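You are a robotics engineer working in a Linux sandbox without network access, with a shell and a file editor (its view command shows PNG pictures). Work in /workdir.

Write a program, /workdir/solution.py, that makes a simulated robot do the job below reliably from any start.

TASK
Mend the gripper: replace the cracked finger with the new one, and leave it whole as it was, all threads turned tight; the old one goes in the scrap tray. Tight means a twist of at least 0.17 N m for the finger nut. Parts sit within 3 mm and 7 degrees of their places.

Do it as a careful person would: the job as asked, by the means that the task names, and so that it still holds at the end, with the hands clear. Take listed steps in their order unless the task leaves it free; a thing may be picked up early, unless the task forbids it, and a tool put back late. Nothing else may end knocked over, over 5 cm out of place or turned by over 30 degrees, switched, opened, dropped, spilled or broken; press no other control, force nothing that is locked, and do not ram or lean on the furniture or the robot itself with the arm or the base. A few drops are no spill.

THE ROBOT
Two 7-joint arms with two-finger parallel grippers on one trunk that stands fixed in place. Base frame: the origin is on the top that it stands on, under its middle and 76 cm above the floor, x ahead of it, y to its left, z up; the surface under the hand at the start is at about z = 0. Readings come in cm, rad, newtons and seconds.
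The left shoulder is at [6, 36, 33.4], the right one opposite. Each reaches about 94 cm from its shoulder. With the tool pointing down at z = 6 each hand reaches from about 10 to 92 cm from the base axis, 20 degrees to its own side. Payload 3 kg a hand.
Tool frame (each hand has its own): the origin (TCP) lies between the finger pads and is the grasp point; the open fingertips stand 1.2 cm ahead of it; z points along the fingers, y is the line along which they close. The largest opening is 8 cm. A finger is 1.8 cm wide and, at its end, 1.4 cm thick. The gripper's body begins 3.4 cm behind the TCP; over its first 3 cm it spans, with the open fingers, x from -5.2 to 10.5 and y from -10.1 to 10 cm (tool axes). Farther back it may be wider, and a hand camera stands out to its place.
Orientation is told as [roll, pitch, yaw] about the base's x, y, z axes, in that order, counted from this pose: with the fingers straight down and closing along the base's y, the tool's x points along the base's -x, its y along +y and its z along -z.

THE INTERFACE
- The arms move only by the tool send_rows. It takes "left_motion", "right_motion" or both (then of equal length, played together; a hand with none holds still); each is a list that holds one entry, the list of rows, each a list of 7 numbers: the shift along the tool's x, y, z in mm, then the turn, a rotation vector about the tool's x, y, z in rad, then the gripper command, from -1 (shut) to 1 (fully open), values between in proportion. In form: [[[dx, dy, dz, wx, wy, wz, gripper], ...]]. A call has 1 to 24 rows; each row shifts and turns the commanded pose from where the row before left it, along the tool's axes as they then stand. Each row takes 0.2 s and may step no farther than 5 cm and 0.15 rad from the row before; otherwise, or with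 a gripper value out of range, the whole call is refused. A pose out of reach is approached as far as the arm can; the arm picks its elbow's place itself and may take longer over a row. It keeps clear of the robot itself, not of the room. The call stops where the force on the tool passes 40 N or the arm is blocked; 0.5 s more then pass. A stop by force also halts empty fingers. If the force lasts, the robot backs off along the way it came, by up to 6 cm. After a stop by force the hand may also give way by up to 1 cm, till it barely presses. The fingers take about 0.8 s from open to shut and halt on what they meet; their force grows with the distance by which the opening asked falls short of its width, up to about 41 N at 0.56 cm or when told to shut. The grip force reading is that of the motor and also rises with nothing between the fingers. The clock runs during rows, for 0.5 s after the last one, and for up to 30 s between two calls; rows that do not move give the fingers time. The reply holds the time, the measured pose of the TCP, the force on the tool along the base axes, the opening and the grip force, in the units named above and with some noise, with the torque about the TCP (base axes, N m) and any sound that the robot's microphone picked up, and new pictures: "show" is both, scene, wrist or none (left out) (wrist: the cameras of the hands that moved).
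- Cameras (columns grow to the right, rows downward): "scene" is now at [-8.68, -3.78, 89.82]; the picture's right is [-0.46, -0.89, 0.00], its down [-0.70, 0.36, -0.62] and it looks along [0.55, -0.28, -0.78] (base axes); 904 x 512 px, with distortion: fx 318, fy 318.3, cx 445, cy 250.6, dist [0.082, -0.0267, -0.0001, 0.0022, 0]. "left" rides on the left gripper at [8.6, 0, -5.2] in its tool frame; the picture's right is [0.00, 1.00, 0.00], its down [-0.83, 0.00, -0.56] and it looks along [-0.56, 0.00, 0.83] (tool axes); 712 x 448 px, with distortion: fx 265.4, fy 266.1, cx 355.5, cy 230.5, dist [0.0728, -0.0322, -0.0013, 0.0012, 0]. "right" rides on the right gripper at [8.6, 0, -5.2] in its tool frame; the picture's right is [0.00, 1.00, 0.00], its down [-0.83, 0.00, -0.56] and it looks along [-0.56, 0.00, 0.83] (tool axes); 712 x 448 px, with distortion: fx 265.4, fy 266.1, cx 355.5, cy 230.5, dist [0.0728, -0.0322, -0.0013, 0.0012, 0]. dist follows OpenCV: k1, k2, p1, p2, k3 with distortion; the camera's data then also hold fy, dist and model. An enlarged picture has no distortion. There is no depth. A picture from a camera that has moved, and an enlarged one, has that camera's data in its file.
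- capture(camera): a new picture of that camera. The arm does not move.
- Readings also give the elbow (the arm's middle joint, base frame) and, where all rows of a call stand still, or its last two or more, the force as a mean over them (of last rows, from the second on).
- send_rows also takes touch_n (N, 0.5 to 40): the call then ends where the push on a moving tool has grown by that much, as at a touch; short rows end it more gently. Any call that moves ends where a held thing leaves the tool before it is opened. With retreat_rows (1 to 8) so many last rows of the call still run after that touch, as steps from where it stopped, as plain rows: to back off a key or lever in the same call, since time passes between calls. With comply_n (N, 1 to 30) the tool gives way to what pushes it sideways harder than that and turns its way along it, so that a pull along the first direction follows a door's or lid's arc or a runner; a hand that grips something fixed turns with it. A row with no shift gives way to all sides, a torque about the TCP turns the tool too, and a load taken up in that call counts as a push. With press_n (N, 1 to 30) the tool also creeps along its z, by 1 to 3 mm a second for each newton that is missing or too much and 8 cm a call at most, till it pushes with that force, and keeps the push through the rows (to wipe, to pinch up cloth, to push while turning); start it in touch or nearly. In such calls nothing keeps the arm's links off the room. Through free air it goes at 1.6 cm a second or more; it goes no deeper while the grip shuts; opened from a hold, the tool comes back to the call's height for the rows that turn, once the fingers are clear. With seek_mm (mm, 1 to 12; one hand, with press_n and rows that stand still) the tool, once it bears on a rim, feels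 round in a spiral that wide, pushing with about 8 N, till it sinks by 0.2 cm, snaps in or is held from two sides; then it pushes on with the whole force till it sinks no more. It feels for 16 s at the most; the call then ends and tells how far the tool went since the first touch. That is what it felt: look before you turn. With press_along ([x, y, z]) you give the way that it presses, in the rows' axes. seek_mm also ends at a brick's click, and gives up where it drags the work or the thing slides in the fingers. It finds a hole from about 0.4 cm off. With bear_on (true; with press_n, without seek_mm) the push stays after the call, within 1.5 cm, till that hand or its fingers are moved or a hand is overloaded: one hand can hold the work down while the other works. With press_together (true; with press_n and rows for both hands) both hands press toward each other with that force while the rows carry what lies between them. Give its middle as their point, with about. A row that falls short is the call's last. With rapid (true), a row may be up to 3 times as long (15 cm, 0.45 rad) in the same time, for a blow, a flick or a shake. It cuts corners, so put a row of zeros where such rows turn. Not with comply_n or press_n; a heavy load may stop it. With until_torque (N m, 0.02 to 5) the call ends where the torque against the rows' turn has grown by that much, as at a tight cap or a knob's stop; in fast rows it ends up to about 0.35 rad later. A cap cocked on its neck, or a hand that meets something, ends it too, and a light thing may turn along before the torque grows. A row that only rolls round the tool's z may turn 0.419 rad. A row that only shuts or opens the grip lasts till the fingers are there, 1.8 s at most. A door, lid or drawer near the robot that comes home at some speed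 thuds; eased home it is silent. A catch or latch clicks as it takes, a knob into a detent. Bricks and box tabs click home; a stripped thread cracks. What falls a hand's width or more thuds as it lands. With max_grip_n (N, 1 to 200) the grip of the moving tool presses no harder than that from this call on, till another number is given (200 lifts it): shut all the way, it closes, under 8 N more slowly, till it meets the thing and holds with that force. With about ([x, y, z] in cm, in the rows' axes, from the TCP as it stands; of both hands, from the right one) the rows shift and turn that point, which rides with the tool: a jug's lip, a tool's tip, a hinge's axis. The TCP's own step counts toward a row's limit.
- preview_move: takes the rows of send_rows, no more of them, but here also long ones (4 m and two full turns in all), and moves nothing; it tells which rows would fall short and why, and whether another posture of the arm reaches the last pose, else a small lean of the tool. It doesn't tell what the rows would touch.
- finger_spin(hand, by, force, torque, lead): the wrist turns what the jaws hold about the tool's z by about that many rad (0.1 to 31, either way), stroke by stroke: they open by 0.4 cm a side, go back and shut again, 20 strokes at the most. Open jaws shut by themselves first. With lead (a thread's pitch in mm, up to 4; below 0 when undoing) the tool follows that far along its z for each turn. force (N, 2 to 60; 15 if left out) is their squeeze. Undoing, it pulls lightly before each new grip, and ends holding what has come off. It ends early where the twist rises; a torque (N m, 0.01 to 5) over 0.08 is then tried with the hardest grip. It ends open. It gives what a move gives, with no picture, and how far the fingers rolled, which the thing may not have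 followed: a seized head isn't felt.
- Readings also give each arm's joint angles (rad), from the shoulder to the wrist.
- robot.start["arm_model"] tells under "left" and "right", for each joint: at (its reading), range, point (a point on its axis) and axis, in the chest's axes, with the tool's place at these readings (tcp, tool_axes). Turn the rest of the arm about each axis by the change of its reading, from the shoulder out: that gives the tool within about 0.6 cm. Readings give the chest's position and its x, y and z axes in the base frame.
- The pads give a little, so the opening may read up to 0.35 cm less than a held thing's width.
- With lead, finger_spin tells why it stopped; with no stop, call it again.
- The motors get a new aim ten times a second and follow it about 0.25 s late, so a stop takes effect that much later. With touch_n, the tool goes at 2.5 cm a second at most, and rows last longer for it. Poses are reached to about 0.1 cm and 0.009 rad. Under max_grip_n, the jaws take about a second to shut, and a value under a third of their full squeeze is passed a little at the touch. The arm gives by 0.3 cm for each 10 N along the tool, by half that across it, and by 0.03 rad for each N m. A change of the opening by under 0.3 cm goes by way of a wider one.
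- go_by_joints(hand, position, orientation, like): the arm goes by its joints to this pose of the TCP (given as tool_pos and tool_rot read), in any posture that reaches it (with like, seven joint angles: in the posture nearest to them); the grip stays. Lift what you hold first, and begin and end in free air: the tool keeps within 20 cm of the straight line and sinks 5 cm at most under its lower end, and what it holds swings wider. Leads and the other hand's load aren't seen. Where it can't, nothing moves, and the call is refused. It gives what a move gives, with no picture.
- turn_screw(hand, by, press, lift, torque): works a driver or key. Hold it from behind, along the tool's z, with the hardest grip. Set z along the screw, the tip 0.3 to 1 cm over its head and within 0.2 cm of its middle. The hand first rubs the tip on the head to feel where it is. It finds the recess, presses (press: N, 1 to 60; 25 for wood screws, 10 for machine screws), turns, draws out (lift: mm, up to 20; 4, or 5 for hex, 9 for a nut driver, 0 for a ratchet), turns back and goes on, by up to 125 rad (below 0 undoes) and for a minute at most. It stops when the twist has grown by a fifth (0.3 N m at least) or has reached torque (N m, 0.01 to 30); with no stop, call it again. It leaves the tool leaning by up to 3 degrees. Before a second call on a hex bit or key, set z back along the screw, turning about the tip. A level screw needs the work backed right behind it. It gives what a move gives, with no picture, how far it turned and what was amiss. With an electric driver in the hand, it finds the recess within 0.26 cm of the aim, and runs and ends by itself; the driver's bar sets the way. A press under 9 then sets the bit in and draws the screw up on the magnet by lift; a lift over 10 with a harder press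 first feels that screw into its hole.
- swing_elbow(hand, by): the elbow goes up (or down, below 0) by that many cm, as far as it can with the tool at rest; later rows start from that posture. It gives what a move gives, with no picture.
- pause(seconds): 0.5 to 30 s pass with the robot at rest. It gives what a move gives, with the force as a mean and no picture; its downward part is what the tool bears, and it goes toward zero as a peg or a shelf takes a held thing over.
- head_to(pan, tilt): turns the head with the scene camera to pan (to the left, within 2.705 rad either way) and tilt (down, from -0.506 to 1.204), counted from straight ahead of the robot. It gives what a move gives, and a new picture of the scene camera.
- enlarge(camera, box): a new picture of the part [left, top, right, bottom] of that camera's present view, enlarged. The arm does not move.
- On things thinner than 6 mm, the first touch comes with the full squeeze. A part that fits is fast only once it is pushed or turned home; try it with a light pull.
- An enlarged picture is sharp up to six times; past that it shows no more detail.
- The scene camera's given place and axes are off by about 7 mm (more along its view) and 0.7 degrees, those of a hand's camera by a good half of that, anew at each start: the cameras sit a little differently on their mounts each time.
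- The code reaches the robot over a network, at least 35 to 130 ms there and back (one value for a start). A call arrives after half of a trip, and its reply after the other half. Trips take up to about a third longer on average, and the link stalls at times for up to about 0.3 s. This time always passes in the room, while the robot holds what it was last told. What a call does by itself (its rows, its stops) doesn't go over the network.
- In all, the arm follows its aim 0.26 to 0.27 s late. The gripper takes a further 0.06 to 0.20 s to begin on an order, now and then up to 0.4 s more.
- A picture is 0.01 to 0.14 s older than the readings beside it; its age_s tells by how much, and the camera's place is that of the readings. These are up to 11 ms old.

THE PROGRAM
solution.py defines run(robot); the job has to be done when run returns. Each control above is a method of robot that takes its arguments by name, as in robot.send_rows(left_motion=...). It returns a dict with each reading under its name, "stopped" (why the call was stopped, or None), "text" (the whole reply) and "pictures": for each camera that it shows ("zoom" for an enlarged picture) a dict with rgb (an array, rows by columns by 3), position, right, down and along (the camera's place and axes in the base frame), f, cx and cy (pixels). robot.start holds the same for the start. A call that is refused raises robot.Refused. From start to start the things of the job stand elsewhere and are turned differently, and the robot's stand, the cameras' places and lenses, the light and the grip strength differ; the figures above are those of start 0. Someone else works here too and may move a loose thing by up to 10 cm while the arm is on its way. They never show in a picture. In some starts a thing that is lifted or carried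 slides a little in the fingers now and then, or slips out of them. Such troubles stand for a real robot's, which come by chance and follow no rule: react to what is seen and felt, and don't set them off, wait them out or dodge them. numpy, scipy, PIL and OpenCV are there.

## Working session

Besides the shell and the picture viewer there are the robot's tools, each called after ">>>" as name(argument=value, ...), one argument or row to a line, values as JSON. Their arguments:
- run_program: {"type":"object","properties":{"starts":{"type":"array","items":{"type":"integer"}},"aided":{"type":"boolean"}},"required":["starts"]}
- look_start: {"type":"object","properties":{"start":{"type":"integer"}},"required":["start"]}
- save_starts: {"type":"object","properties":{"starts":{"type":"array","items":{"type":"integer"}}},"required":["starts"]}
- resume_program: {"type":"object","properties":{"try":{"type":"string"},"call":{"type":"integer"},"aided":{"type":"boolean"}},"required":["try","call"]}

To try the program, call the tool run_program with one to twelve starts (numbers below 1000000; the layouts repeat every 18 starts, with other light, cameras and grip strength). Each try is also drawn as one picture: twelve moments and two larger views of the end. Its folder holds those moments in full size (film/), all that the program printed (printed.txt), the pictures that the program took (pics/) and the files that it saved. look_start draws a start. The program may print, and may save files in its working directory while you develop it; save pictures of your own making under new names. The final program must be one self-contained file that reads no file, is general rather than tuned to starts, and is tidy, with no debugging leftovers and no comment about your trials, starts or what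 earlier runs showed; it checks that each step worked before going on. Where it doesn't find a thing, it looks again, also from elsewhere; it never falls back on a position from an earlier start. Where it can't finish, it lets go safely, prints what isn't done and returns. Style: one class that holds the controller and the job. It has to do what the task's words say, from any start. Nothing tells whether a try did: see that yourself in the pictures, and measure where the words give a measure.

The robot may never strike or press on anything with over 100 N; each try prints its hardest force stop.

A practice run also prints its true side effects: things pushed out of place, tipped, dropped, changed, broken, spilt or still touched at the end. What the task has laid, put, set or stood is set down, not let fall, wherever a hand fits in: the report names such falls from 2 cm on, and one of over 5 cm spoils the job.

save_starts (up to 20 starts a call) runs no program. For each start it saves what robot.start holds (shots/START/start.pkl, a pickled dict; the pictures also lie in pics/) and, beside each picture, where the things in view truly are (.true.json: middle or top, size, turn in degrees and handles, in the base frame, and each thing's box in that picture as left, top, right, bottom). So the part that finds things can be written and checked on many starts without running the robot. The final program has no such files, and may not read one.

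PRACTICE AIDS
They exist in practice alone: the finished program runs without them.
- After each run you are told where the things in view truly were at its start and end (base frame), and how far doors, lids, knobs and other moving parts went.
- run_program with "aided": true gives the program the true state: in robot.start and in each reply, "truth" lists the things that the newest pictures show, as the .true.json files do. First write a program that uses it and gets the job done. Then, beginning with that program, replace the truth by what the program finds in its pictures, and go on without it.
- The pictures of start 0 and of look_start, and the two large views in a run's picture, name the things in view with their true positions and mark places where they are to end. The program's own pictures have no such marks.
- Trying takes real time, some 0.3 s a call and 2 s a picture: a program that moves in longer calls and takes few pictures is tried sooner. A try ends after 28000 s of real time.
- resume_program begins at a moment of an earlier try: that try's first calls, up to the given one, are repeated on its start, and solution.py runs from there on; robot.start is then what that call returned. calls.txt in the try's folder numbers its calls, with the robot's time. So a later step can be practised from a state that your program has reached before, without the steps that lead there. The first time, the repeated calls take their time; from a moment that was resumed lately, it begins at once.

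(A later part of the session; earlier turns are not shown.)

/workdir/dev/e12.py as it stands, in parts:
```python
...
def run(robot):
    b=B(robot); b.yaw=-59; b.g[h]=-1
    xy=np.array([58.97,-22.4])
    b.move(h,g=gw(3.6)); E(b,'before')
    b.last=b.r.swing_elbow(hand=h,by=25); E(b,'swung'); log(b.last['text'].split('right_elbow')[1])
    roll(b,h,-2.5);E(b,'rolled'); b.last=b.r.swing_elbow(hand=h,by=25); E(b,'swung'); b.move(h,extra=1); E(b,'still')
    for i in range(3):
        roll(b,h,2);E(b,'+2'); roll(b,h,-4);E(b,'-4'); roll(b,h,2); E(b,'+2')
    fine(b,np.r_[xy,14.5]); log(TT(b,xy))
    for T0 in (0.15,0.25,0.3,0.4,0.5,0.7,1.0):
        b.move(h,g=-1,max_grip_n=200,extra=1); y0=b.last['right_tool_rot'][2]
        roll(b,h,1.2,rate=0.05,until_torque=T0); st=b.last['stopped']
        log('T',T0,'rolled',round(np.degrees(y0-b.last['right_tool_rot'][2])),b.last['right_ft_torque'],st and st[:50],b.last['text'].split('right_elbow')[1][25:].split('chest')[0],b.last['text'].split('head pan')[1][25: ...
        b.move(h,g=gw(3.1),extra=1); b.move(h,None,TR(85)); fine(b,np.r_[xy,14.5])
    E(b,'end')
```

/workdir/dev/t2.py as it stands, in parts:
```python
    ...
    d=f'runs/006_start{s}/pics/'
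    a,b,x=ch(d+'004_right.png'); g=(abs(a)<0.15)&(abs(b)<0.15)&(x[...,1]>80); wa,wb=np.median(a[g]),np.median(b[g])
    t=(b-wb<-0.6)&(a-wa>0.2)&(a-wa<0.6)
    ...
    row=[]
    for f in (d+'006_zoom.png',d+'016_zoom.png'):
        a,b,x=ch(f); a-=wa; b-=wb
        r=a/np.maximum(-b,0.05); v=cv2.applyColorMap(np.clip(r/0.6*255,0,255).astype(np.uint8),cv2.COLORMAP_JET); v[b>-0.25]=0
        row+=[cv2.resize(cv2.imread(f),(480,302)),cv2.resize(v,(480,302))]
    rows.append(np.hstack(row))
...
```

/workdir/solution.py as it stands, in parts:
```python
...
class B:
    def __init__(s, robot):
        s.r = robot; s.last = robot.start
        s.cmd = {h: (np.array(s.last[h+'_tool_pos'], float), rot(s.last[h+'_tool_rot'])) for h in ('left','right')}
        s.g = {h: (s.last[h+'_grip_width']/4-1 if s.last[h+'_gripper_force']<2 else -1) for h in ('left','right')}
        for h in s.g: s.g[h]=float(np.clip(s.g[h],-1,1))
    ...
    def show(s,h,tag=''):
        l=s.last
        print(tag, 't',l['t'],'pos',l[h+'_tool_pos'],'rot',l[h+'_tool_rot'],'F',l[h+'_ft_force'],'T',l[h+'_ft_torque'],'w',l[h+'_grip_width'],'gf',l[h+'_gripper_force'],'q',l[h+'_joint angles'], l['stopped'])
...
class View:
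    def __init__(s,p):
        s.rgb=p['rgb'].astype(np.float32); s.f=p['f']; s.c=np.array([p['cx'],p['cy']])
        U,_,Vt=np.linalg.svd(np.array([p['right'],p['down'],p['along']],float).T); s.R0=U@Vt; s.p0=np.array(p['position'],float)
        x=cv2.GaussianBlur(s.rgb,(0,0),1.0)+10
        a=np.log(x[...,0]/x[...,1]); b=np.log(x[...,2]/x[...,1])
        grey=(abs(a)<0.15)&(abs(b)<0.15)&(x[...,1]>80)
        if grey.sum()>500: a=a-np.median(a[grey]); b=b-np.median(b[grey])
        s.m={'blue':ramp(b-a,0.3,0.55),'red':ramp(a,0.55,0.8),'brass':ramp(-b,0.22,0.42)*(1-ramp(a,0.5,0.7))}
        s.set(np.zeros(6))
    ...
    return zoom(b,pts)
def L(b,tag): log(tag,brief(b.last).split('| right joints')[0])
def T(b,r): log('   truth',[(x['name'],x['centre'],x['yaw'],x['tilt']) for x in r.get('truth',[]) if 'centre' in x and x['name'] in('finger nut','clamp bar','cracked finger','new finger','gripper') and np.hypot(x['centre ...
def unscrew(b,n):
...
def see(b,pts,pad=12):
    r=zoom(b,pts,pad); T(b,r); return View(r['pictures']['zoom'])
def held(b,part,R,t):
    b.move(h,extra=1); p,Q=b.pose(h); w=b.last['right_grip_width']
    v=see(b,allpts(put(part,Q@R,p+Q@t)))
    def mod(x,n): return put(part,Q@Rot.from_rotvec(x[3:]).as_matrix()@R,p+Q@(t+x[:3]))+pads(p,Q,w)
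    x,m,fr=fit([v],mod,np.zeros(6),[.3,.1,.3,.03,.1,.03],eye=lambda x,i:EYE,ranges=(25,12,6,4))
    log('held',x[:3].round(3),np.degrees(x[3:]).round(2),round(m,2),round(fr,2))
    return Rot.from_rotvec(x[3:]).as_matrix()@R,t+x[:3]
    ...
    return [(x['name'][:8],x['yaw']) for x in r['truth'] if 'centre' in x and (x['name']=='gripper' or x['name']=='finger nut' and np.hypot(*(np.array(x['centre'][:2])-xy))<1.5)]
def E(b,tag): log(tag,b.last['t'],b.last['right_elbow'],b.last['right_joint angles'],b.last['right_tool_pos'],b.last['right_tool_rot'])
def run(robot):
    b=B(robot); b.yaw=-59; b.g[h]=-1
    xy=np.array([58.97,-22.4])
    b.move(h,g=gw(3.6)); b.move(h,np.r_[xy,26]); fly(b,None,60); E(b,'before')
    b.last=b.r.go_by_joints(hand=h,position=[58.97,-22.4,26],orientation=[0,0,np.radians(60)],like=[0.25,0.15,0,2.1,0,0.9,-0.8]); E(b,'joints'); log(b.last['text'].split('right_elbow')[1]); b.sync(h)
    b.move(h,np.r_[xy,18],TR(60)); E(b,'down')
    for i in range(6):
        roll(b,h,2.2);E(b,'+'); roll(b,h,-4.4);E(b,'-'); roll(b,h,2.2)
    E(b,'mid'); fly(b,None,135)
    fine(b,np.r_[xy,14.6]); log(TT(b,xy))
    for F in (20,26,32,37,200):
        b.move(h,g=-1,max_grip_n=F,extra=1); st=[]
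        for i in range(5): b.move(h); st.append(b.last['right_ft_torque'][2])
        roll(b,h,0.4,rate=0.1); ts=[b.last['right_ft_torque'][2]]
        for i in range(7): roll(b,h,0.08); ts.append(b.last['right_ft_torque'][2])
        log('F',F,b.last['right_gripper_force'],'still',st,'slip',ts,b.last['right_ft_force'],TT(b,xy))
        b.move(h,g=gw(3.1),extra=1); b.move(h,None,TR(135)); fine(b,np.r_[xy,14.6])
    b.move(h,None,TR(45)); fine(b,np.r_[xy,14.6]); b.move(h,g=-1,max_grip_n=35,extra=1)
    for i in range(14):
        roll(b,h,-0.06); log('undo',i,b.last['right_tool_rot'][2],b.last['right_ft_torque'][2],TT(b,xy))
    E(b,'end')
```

View /workdir/pics/m.png

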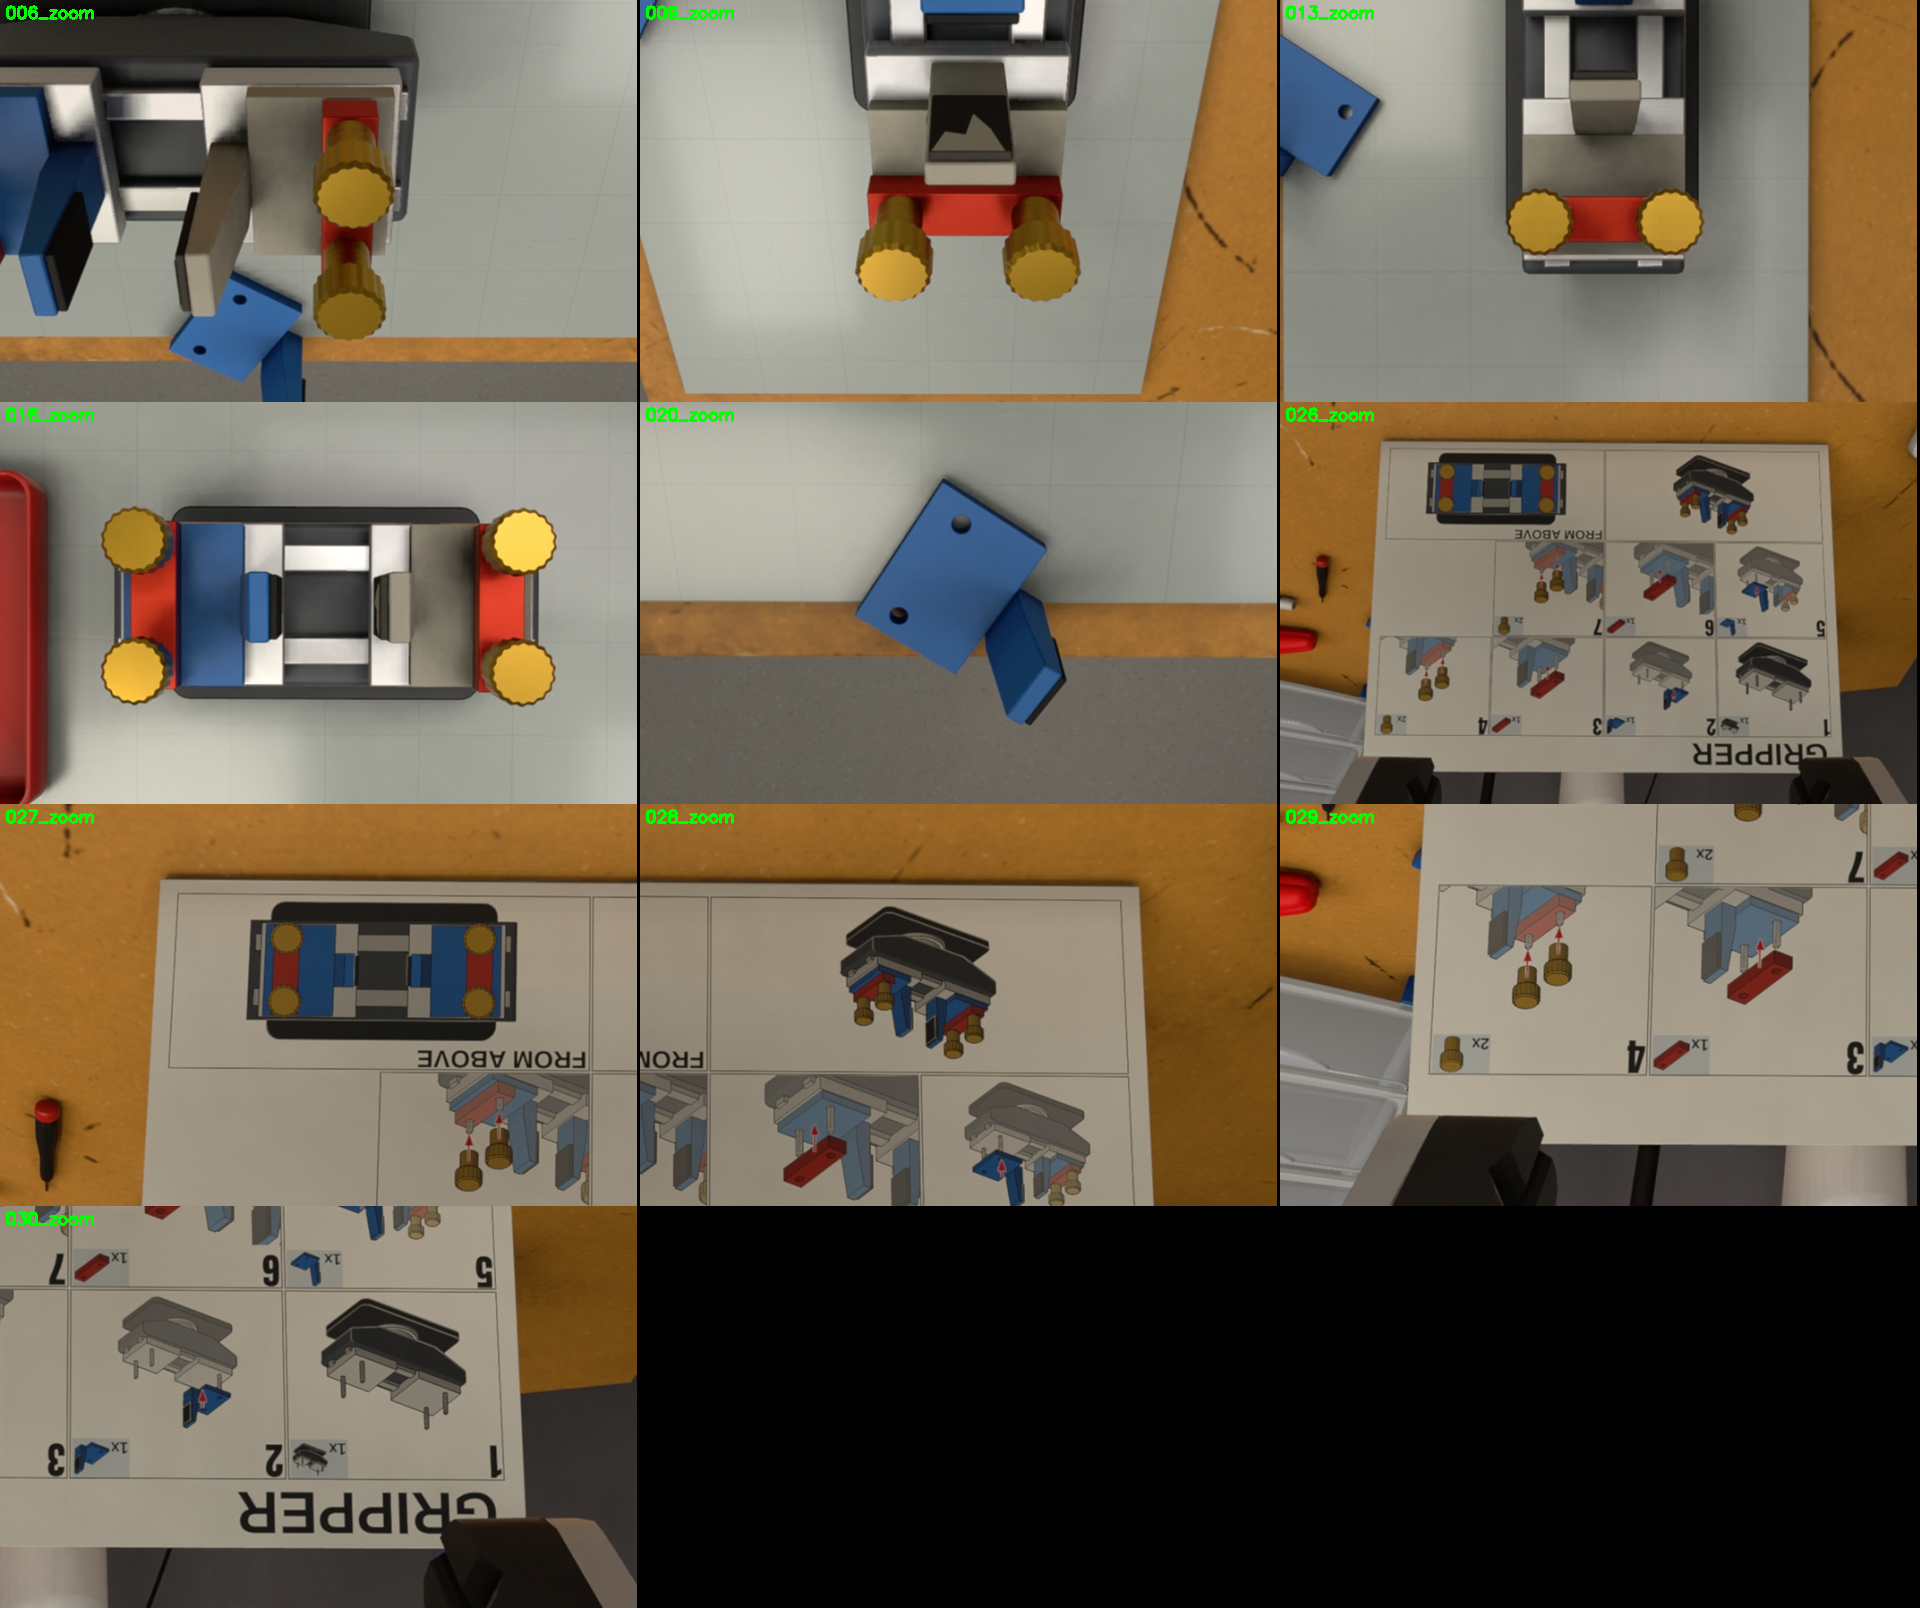

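```bash
cd /workdir; sed -i "s#ch(d+'004_right.png')#ch(sorted(glob.glob(d+'*_right.png'))[-1])#; s#(d+'006_zoom.png',d+'016_zoom.png')#sorted(glob.glob(d+'*zoom.png'))[0:5:4]#; s#(480,302)#(400,252)#g" dev/t2.py; python3 dev/t2.py 2>/dev/null
```

```text
1 wb 0.055 -0.007 table a [0.33 0.34 0.36] b [-0.77 -0.67 -0.61] ratio [0.21 0.45 0.51 0.54]
4 wb 0.016 -0.047 table a [0.32 0.34 0.35] b [-0.86 -0.7  -0.62] ratio [0.18 0.41 0.48 0.53]
10 wb 0.019 -0.043 table a [0.32 0.33 0.35] b [-0.82 -0.69 -0.62] ratio [0.15 0.42 0.48 0.53]
16 wb 0.041 -0.047 table a [0.32 0.34 0.36] b [-0.79 -0.68 -0.61] ratio [0.16 0.44 0.5  0.54]
```

View /workdir/pics/m.png

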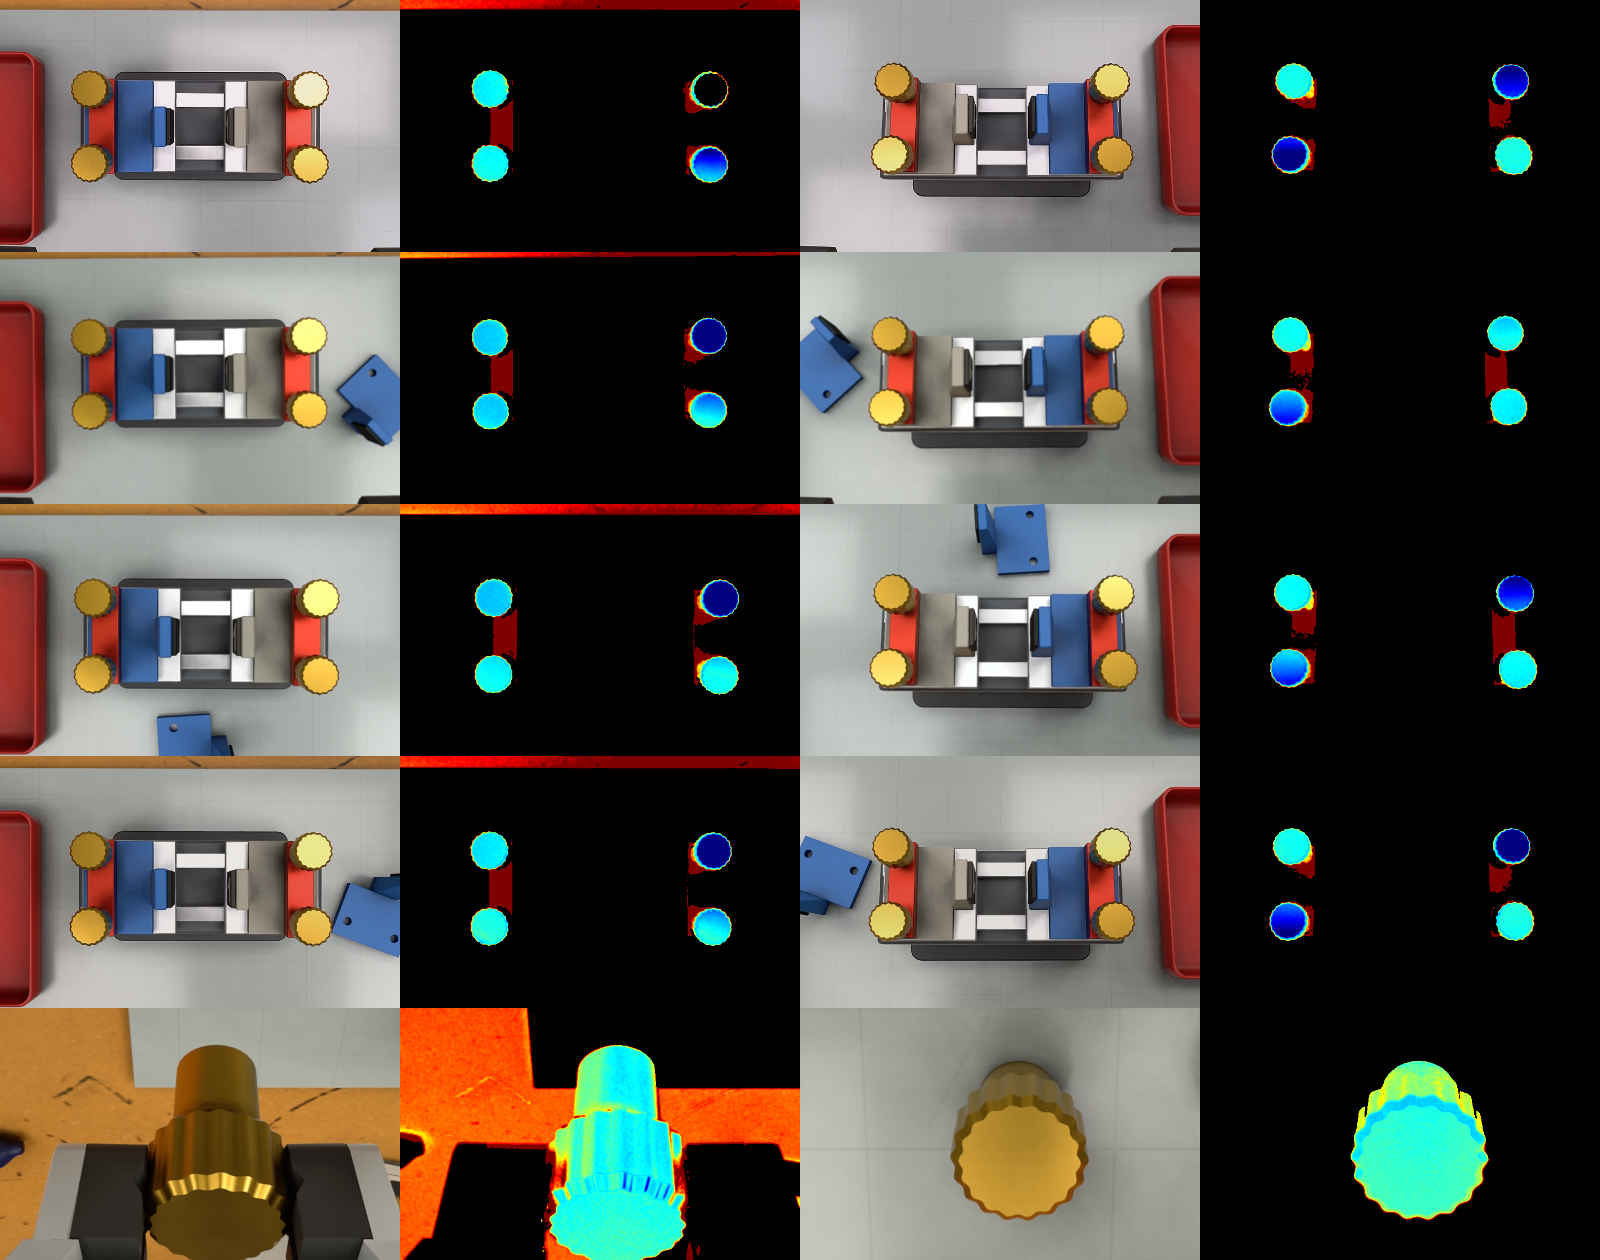

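```bash
mkdir -p /workdir/dev; cd /workdir; cat > dev/sol.py <<'EOF'
"""Replaces the cracked finger of a parallel gripper that stands on a service board.

The right hand does the job and its camera does the looking. Every part is a few convex solids with a
colour: they are matched to pictures to find the part, and they are the obstacles that moves are planned
round. Lengths are in cm, angles in rad, and poses are 4 x 4 matrices in the base frame.
"""
from types import SimpleNamespace as Record

import cv2
import numpy as np
from numpy.linalg import inv, norm
from scipy.ndimage import gaussian_filter1d
from scipy.optimize import least_squares
from scipy.spatial import ConvexHull
from scipy.spatial.transform import Rotation
LOG = open("log.txt", "w")  #D
np.set_printoptions(precision=3, suppress=True, linewidth=200)  #D


# ---------------------------------------------------------------- geometry

def frame(at=(0, 0, 0), yaw=0.0, pitch=0.0, roll=0.0):
    pose = np.eye(4)
    pose[:3, :3], pose[:3, 3] = Rotation.from_euler("ZYX", [yaw, pitch, roll]).as_matrix(), at
    return pose


def nudge(shift, turn):
    pose = np.eye(4)
    pose[:3, :3], pose[:3, 3] = cv2.Rodrigues(np.array(turn, float))[0], shift
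    return pose


def turn_of(pose):
    return Rotation.from_matrix(pose[:3, :3]).as_rotvec()


def yaw_of(pose):
    return np.arctan2(pose[1, 0], pose[0, 0])


def apply(pose, points):
    return np.asarray(points, float) @ pose[:3, :3].T + pose[:3, 3]


def shifted(pose, shift):
    pose = pose.copy()
    pose[:3, 3] += shift
    return pose


def raised(pose, height):
    return shifted(pose, (0, 0, height))


def adjusted(pose, pivot, x):
    """The pose shifted by x[:3] and turned by x[3:6] about a pivot, both along the axes of that pivot."""
    return pivot @ nudge(x[:3], x[3:6]) @ inv(pivot) @ pose


def box(x0, x1, y0, y1, z0, z1):
    return np.array([[x, y, z] for x in (x0, x1) for y in (y0, y1) for z in (z0, z1)], float)


def lathe(*rings, sides=24):
    angles = np.arange(sides) * 2 * np.pi / sides
    return np.vstack([np.c_[r * np.cos(angles), r * np.sin(angles), np.full(sides, z)] for r, z in rings])


def placed(pose, solids):
    return [(apply(pose, corners), colour) for corners, colour in solids]


def corners_of(solids):
    return np.vstack([corners for corners, _ in solids])


def planes_of(corners):
    return np.unique(ConvexHull(corners).equations.round(5), axis=0)


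def skin(corners, gap):
    """Points about gap apart on the surface of the box round the corners."""
    low, high = corners.min(0), corners.max(0)
    axes = [np.linspace(a, b, int(np.ceil((b - a) / gap)) + 1) for a, b in zip(low, high)]
    points = np.stack(np.meshgrid(*axes), -1).reshape(-1, 3)
    return points[((points == low) | (points == high)).any(1)]


def ramp(x, low, high):
    return np.clip((x - low) / (high - low), 0, 1)


# ---------------------------------------------------------------- the hand and the parts

FINGERS_DOWN = np.diag([-1.0, 1.0, -1.0, 1.0])
PAD = box(-0.9, 0.9, 0, 1.4, -0.9, 1.27)
KNUCKLE = box(-1.05, 1.05, 0.4, 2.6, -3.4, -1.4)
HAND_BODY = np.vstack([skin(box(-2.5, 2.5, -10.2, 10.2, -10, -3.4), 1.0),
                       skin(box(-5.4, -2.5, -2.5, 2.5, -10, -4.6), 1.0),
                       skin(box(2.5, 10.6, -2.5, 2.5, -10, -4.4), 1.0),
                       lathe((5, -11), (7.5, -12.5), (10, -13), (10, -15), (9, -18), (9, -22), sides=40)])


def grasps(at, yaws, leans, backs, width, opening):
    """Tool poses in a part's frame: the jaws shut on the point at, which lies back ahead of the TCP."""
    return [Record(pose=frame(at, yaw, lean) @ FINGERS_DOWN @ frame((0, 0, -back)), width=width,
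                   opening=opening, cost=abs(lean) + 0.3 * k)
            for yaw in yaws for lean in leans for k, back in enumerate(backs)]


def finger(colour):
    """Origin under the plate, between its holes; x points away from the blade."""
    blade = np.array([[x, y, z] for x, z in ((-4.8, 0), (-3.3, 0), (-3.3, 0.8), (-4.8, 6.4), (-4.12, 6.4))
                      for y in (-1.19, 1.19)])
    leans = (0, 0.3, -0.3, 0.6, -0.6, 0.9, -0.9)
    return Record(
        colour=colour, middle=(-1.8, 0, 2.2), force=40, turns=[np.eye(4)], marks=[(-2.2, y, 0.8) for y in (-2.3, 2.3)],
        solids=[(box(-3.4, 1.47, -3.28, 3.28, 0, 0.8), colour), (blade, colour),
                (box(-5.1, -4.8, -1.1, 1.1, 3.2, 6.2), None)],
        rests=[(0, 0, -1), (-1, 0, -0.094), (0, 0.937, 0.35), (0, -0.937, 0.35), (0.708, 0, 0.706)],
        grasps=grasps((-4.45, 0, 5.2), (0, np.pi), leans, [0.5], 2.38, 3.8)
        + grasps((-4.48, 0, 5.0), (np.pi / 2, -np.pi / 2), leans, [0.5], 1.2, 2.8))


OLD_FINGER, NEW_FINGER = finger("beige"), finger("blue")
BAR = Record(
    colour="red", middle=(0, 0, 0.6), force=30, marks=[(0, 0, 1.2)],
    solids=[(box(-0.87, 0.87, -3.28, 3.28, 0, 1.2), "red")],
    turns=[frame((0, 0, 0.6), yaw, pitch) @ frame((0, 0, -0.6)) for yaw in (0, np.pi) for pitch in (0, np.pi)],
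    rests=[(0, 0, -1), (1, 0, 0), (0, 1, 0)],
    grasps=grasps((0, 0, 0.6), [0], (0.2, 0, 0.5, -0.5, 0.8, -0.8, 1.05), [1.05], 6.56, 8))
NUT = Record(
    colour="brass", middle=(0, 0, 1.8), force=25, marks=[(0, 0, 3.2)],
    solids=[(lathe((0.8, 0), (0.8, 1.9)), "brass"), (lathe((1.17, 1.9), (1.17, 2.98), (1.05, 3.2)), "brass")],
    turns=[frame(yaw=k * np.pi / 8) for k in range(16)],
    rests=[(0, 0, -1), (0.98, 0, -0.19), (1, 0, 0), (0, 0, 1)],
    grasps=grasps((0, 0, 2.55), [0], (0, 0.3, -0.3, -0.55, -0.8, -1.05, 0.55, 0.8), [0.45, 0.75], 2.3, 3.4))
TRAY = Record(
    colour="red", middle=(0, 0, 1.5), turns=[np.eye(4), frame(yaw=np.pi)], rests=[(0, 0, -1)],
    solids=[(np.vstack([box(-5, 5, -7.5, 7.5, 0, 0), box(-6, 6, -7.5, 7.5, 3, 3), box(-5, 5, -8.5, 8.5, 3, 3)]), "red")])
TRAY_FLOOR = 0.45
TRAY_WALLS = [box(-6, 6, -8.5, 8.5, 0, TRAY_FLOOR), box(-6, -5, -8.5, 8.5, 0, 3), box(5, 6, -8.5, 8.5, 0, 3),
              box(-6, 6, -8.5, -7.5, 0, 3), box(-6, 6, 7.5, 8.5, 0, 3)]

# The gripper's frame lies on top of its carriages, with x toward the cracked finger.
GRIPPER_HEIGHT, BOARD_THICKNESS = 8.8, 0.9
HOUSING = [(box(-9.5, 9.5, -3.7, 3.7, -GRIPPER_HEIGHT, -0.1), None),
           (box(-7.8, 7.8, -5.1, 5.1, -GRIPPER_HEIGHT, -7.6), None)]
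STUD_X, STUD_Y, STUD_TOP = 6.8, 2.3, 3.2
BAR_SEAT, NUT_SEAT = 0.8, 2.0
THREAD_LENGTH, THREAD_PITCH = 0.7, 0.1
TIGHT = 0.17
TIGHTENING_GRIP = 32  # N; the pads slip at about twice the twist asked for, which spares the thread
NUT_OPENING = 3.1


class GripperRepair:
    def __init__(self, robot):
        self.robot = robot
        self.now = robot.start
        self.aim = self.tool()
        self.opening = self.jaw_order = self.now["right_grip_width"]
        self.arm = self.now["arm_model"]["right"]
        self.chest = np.eye(4)
        self.chest[:3, :3], self.chest[:3, 3] = np.transpose(self.now["chest axes"]), self.now["chest position"]
        self.shoulder = apply(self.chest, self.arm["point"][0])
        self.lens = self.now["pictures"]["right"]
        self.mount = inv(self.aim) @ self.camera_pose(self.lens)
        self.mount_error = np.eye(4)
        self.white = None
        self.gripper = self.board = self.held = None
        self.keep_out = []

        def part(name, kind, seat, state="mounted"):
            return Record(name=name, kind=kind, seat=seat, state=state, pose=None, hold=None, grasp=None)

        near, far = frame((STUD_X, 0, 0)), frame((-STUD_X, 0, 0), np.pi)
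        self.old = part("cracked finger", OLD_FINGER, near)
        self.new = part("new finger", NEW_FINGER, near, "lost")
        self.bar = part("clamp bar", BAR, raised(near, BAR_SEAT))
        self.nuts, self.far_nuts = ([part("finger nut", NUT, side @ frame((0, y, NUT_SEAT))) for y in (-STUD_Y, STUD_Y)]
                                    for side in (near, far))
        self.tray = part("scrap tray", TRAY, None, "lost")
        self.parts = [self.old, self.new, self.bar, *self.nuts, *self.far_nuts, self.tray,
                      part("sound finger", NEW_FINGER, far), part("clamp bar", BAR, raised(far, BAR_SEAT))]
        self.truth = {}  #D

    def log(self, *words):  #D
        print(f"{self.now['t']:7.1f}", *words, file=LOG, flush=True)  #D
    def pp(self, pose):  #D
        return np.r_[pose[:3, 3], np.degrees(Rotation.from_matrix(pose[:3, :3]).as_euler("ZYX"))].round(2)  #D
    def note_truth(self, reply):  #D
        now = {}  #D
        for x in reply.get("truth", []):  #D
            if "centre" in x and x["name"] in ("finger nut", "clamp bar", "cracked finger", "new finger", "gripper", "scrap tray", "gripper leaflet"):  #D
                now.setdefault(x["name"], []).append((*x["centre"], x["yaw"], x["tilt"]))  #D
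        for name, items in now.items():  #D
            old = self.truth.setdefault(name, [])  #D
            for it in items:  #D
                if not any(norm(np.subtract(it[:3], o[:3])) < 0.35 and abs(it[4] - o[4]) < 3 for o in old):  #D
                    self.log("      TRUE", name, it); old.append(it)  #D
    def draw(self, view, solids, tag):  #D
        im = np.ascontiguousarray(view.rgb.astype(np.uint8)[:, :, ::-1])  #D
        for corners, colour in solids:  #D
            cv2.polylines(im, [cv2.convexHull((self.project(view, corners) * 16).astype(np.int32))], True, (0, 255, 0), 1, cv2.LINE_AA, 4)  #D
        cv2.imwrite(f"d{self.now['t']:07.1f}_{tag}.jpg", im)  #D
    # ------------------------------------------------------------ moving

    def tool(self, hand="right"):
        roll, pitch, yaw = self.now[hand + "_tool_rot"]
        return frame(self.now[hand + "_tool_pos"], yaw, pitch, roll) @ FINGERS_DOWN

    def azimuth(self, at):
        return np.arctan2(at[1] - self.shoulder[1], at[0] - self.shoulder[0])

    def yaw_range(self, at):
        """The least and the greatest yaw that the wrist allows over a point, with some room to spare."""
        low, high = self.arm["range"][6]
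        return self.azimuth(at) - high + 0.45, self.azimuth(at) - low - 0.35

    def angles(self, pose):
        """Yaw, pitch and roll of a tool pose, the yaw counted the way the wrist can turn."""
        yaw, pitch, roll = Rotation.from_matrix((pose @ FINGERS_DOWN)[:3, :3]).as_euler("ZYX")
        middle = np.mean(self.yaw_range(pose[:3, 3]))
        return np.array([middle + (yaw - middle + np.pi) % (2 * np.pi) - np.pi, pitch, roll])

    def posture(self, pose):
        """Joint angles that reach a pose with the elbow on top, and how far they stay from their limits."""
        azimuth = self.azimuth(pose[:3, 3])
        joints = np.array([azimuth, 0.3, 0, 2.0, 0, 0.9, azimuth - self.angles(pose)[0]])
        home = np.eye(4)
        home[:3, :3], home[:3, 3] = np.transpose(self.arm["tool_axes"]), self.arm["tcp"]
        for _ in range(25):
            chain, lines = self.chest, []
            for point, axis, angle in zip(self.arm["point"], np.array(self.arm["axis"]), joints - self.arm["at"]):
                lines.append((apply(chain, point), chain[:3, :3] @ axis))
                chain = chain @ nudge(point, axis * angle) @ nudge(np.negative(point), (0, 0, 0))
            tool = chain @ home
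            error = np.r_[(pose[:3, 3] - tool[:3, 3]) / 30, turn_of(pose @ inv(tool))]
            if norm(error) < 0.003:
                low, high = np.transpose(self.arm["range"])
                return joints, min((joints - low).min(), (high - joints).min(), joints[3] - 0.55)
            points, axes = np.transpose(lines, (1, 0, 2))
            jacobian = np.c_[np.cross(axes, tool[:3, 3] - points) / 30, axes].T
            jacobian[:, 2] = 0
            joints += np.clip(np.linalg.lstsq(jacobian, error, rcond=None)[0], -0.4, 0.4)
        return joints, -1.0

    def path(self, start, goal, step, turn):
        first, last = self.angles(start), self.angles(goal)
        shift = goal[:3, 3] - start[:3, 3]
        count = int(max(1, np.ceil(norm(shift) / step), np.ceil(abs(last - first).sum() / turn)))
        return [frame(start[:3, 3] + shift * k / count, *(first + (last - first) * k / count)) @ FINGERS_DOWN
                for k in range(1, count + 1)]

    def send(self, steps, **options):
        """Plays steps (shift, turn) given in the tool's axes. False if a touch or twist that was asked for ended them."""
        for k in range(0, len(steps), 24):
            rows = [[*map(float, np.r_[shift * 10, turn].round(3)), round(self.jaw_order / 4 - 1, 3)]
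                    for shift, turn in steps[k:k + 24]]
            self.now = self.robot.send_rows(right_motion=[rows], **options)
            extra = [l for l in self.now["text"].split("\n") if not l.startswith(("t:", "left", "right_", "chest", "head", "right joints", "stopped"))]  #D
            if extra or self.now["stopped"]: self.log("   ..", (self.now["stopped"] or "")[:110], extra, self.now["right_ft_force"])  #D
            for shift, turn in steps[k:k + 24]:
                self.aim = self.aim @ nudge(shift, turn)
            if self.now["stopped"]:
                self.aim = self.tool()
            if self.held and self.now["right_grip_width"] < self.held.grasp.width - 0.6:
                name, self.held.state, self.held.pose, self.held = self.held.name, "lost", self.tool() @ self.held.hold, None
                raise RuntimeError(f"the {name} slipped out of the hand")
            if self.now["stopped"]:
                if "touch_n" in options or "until_torque" in options:
                    return False
                raise RuntimeError("the arm was stopped on its way")
        return True

    def move(self, *goals, step=4.0, still=0, **options):
        """Goes through the poses in straight lines."""
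        steps, aim, rest = [], self.aim, (np.zeros(3), np.zeros(3))
        for goal in goals:
            if np.allclose(goal, aim, atol=0.004):
                continue
            steps += [rest] * bool(steps)
            for pose in self.path(aim, goal, step, 0.14):
                change = inv(aim) @ pose
                steps.append((change[:3, 3].round(2), turn_of(change).round(3)))
                aim = aim @ nudge(*steps[-1])
        return self.send(steps + [rest] * still or [rest], **options)

    def roll(self, angle, advance=0.0, rate=0.41, **options):
        """Turns about the tool's z (clockwise from above for angles over 0) and advances along it."""
        shares = np.linspace(0, 1, int(np.ceil(abs(angle) / rate)) + 2 * (angle == 0) + 1)
        shifts, turns = np.diff((shares * advance).round(2)), np.diff((shares * angle).round(3))
        return self.send([(np.array([0, 0, s]), np.array([0, 0, t])) for s, t in zip(shifts, turns)], **options)

    def open_jaws(self, width):
        self.opening = self.jaw_order = width
        self.move(still=1)

    def shut_jaws(self, force):
        self.jaw_order = 0
        self.move(max_grip_n=force)
        self.opening = self.now["right_grip_width"]
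        return self.opening

    def go_by_joints(self, pose):
        yaw, pitch, roll = self.angles(pose)
        self.now = self.robot.go_by_joints(hand="right", position=pose[:3, 3].tolist(),
                                           orientation=[float(roll), float(pitch), float(yaw)],
                                           like=self.posture(pose)[0].tolist())
        self.aim = self.tool()

    def travel(self, goal, opening=None):
        """Goes up, across and down to a pose, no higher than it takes to clear everything."""
        if abs(self.now["right_joint angles"][2]) > 0.9:
            self.log("   POSTURE", self.now["right_joint angles"])  #D
            self.move(self.above(self.aim, 0, room=7))
            self.go_by_joints(self.aim)
        if opening:
            self.opening = self.jaw_order = opening
        walls, points, start = self.walls(aloft=True), self.hand_points(), self.aim
        height = max(start[2, 3], goal[2, 3])
        for pose in [start] + self.path(start, goal, 1.5, 0.12):
            while self.room(raised(pose, height - pose[2, 3]), points, walls) < 0.9:
                height += 0.5
        self.move(raised(start, height - start[2, 3]), raised(goal, height - goal[2, 3]), goal,
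                  step=3 if self.held else 4, still=1)
        if norm(self.tool()[:3, 3] - goal[:3, 3]) > 1.5:
            raise RuntimeError("the arm did not reach its goal")

    def approach(self, goal, point=(0, 0, 0), tolerance=0.05):
        """Comes down to a pose in short steps that take out the arm's play at a point of the tool's frame."""
        bias = np.zeros(3)
        for k, height in enumerate((1.0, 0.6, 0.3, 0, 0, 0)):
            if not self.move(shifted(raised(goal, height), bias), step=0.5, still=1, touch_n=4):
                return False
            error = apply(raised(goal, height), point) - apply(self.tool(), point)
            if k >= 3 and norm(error[:2]) < tolerance:
                break
            bias += 0.7 * error
        self.log("   approach", k, error.round(2), "q3", self.now["right_joint angles"][2])  #D
        return True

    # ------------------------------------------------------------ keeping clear

    def level(self):
        """Height of the board's top."""
        return self.gripper[2, 3] - GRIPPER_HEIGHT

    def studs(self, side):
        """The stretch of the two studs of one side that no part covers."""
        found = []
        for y in (-STUD_Y, STUD_Y):
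            on = [p.kind for p in self.parts if p.state == "mounted" and p.seat[0, 3] * side > 0 and p.seat[1, 3] * y > -1]
            if not any(kind is NUT for kind in on):
                low = (0, BAR_SEAT, NUT_SEAT)[len(on)]
                stud = lathe((0.29, low), (0.29, STUD_TOP - 0.1), (0.21, STUD_TOP), sides=12)
                found.append((stud + (side * STUD_X, y, 0), "steel"))
        return found

    def solids(self, without=()):
        """Everything whose place is known, apart from what the hand holds."""
        if self.gripper is None:
            return []
        found = placed(self.gripper, HOUSING + self.studs(1))
        for part in self.parts:
            if part.state in ("mounted", "loose") and not any(part is other for other in without):
                found += placed(part.pose, part.kind.solids)
        return found

    def walls(self, without=(), aloft=False):
        """The obstacles as bounding planes, each drawn down to the table. Aloft, all low things count as one slab."""
        shapes = [corners for corners, _ in self.solids([self.tray, *without])] + self.keep_out
        if self.tray.state == "loose":
            shapes += [apply(self.tray.pose, wall) for wall in TRAY_WALLS]
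        if self.gripper is not None:
            shapes.append(box(-200, 200, -200, 200, -1, self.level() + (6.8 if aloft else 0)))
        shapes = [np.vstack([corners, corners * (1, 1, 0) - (0, 0, 20)]) for corners in shapes]
        return [(corners.min(0) - 2, corners.max(0) + 2, planes_of(corners)) for corners in shapes]

    @staticmethod
    def jaws(opening):
        return [((shape + (0, opening / 2, 0)) * (1, side, 1), None) for shape in (PAD, KNUCKLE) for side in (1, -1)]

    def hand_points(self, opening=None):
        """Points on the hand and its load, each with the extra room it needs."""
        jaws = np.vstack([skin(corners, 0.5) for corners, _ in self.jaws(opening or self.opening)])
        if self.held and not opening:
            jaws = np.vstack([jaws] + [apply(self.held.hold, skin(c, 0.6)) for c, _ in self.held.kind.solids])
        return np.vstack([jaws, HAND_BODY]), np.r_[np.zeros(len(jaws)), np.full(len(HAND_BODY), 0.4)]

    @staticmethod
    def room(pose, points, walls):
        """How far the points stay from the walls, up to 2 cm."""
        places, least = apply(pose, points[0]), 2.0
        for low, high, planes in walls:
            near = ((places > low) & (places < high)).all(1)
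            if near.any():
                least = min(least, ((places[near] @ planes[:, :3].T + planes[:, 3]).max(1) - points[1][near]).min())
        return least

    def above(self, pose, height, room=1.0, opening=None):
        """The pose raised by that height at least, and till the hand is that far over everything."""
        walls, points = self.walls(aloft=True), self.hand_points(opening)
        while self.room(raised(pose, height - room + 1), points, walls) < 1:
            height += 0.5
        return raised(pose, height)

    def strain(self, pose, opening, walls):
        """What speaks against putting the hand at a pose from above: 0 for nothing, infinite where it cannot go."""
        lean = np.arccos(np.clip(-pose[2, 2], -1, 1))
        if lean > 1.15:
            return np.inf
        points = self.hand_points(opening)
        if self.room(pose, points, walls) < 0.08:
            return np.inf
        spare = min(self.posture(pose)[1], self.posture(raised(pose, 6))[1])
        if spare < 0.1:
            return np.inf
        body = self.room(pose, (HAND_BODY, np.zeros(len(HAND_BODY))), walls)
        return lean + 1.5 * max(0, 0.5 - spare) + 0.5 * max(0, 1.6 - body)

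    # ------------------------------------------------------------ pictures

    @staticmethod
    def camera_pose(picture):
        pose = np.eye(4)
        left, _, right = np.linalg.svd(np.transpose([picture["right"], picture["down"], picture["along"]]))
        pose[:3, :3], pose[:3, 3] = left @ right, picture["position"]
        return pose

    def picture(self, points=None, margin=10):
        """An enlarged picture of the points, or the hand camera's whole view."""
        self.move(still=2)
        size = np.array(self.lens["rgb"].shape[1::-1])
        low, high = np.zeros(2), size
        if points is not None:
            seen = apply(inv(self.tool() @ self.mount @ self.mount_error), points)
            rays = np.clip(seen[:, :2] / np.maximum(seen[:, 2:], 1), -1.3, 1.3)
            square, (k1, k2) = (rays ** 2).sum(1, keepdims=True), self.lens["dist"][:2]
            pixels = rays * (1 + k1 * square + k2 * square ** 2) * self.lens["f"] + (self.lens["cx"], self.lens["cy"])
            low = np.clip(pixels.min(0) - margin, 0, size - 40)
            high = np.clip(pixels.max(0) + margin, low + 40, size)
        reply = self.robot.enlarge(camera="right", box=[int(v) for v in (*low, *high)])
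        self.note_truth(reply)  #D
        return self.view_of(reply["pictures"]["zoom"])

    def view_of(self, picture):
        """A picture with its camera, the solids of the jaws, and how well each pixel fits each part's colour."""
        rgb = np.asarray(picture["rgb"], np.float32)
        soft = cv2.GaussianBlur(rgb, (0, 0), 1.0) + 10
        red, blue = np.log(soft[..., 0] / soft[..., 1]), np.log(soft[..., 2] / soft[..., 1])
        if self.white is None:
            grey = (abs(red) < 0.15) & (abs(blue) < 0.15) & (soft[..., 1] > 80)
            self.white = np.median(red[grey]), np.median(blue[grey])
        red, blue = red - self.white[0], blue - self.white[1]
        colours = {"blue": ramp(blue - red, 0.3, 0.55), "red": ramp(red, 0.55, 0.8),
                   "brass": ramp(-blue, 0.15, 0.33) * ramp(red / np.maximum(-blue, 0.1), 0.46, 0.36),
                   "beige": ramp(red - blue, 0.06, 0.12) * ramp(red - blue, 0.5, 0.35),
                   "grey": ramp(np.hypot(red, blue), 0.2, 0.1)}
        nominal = self.camera_pose(picture)
        tool = nominal @ inv(self.mount)
        return Record(rgb=rgb, colours=colours, f=picture["f"], centre=np.array([picture["cx"], picture["cy"]]),
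                      nominal=nominal, camera=nominal @ self.mount_error, tool=tool,
                      jaws=placed(tool, self.jaws(self.opening)))

    @staticmethod
    def project(view, points):
        seen = (points - view.camera[:3, 3]) @ view.camera[:3, :3]
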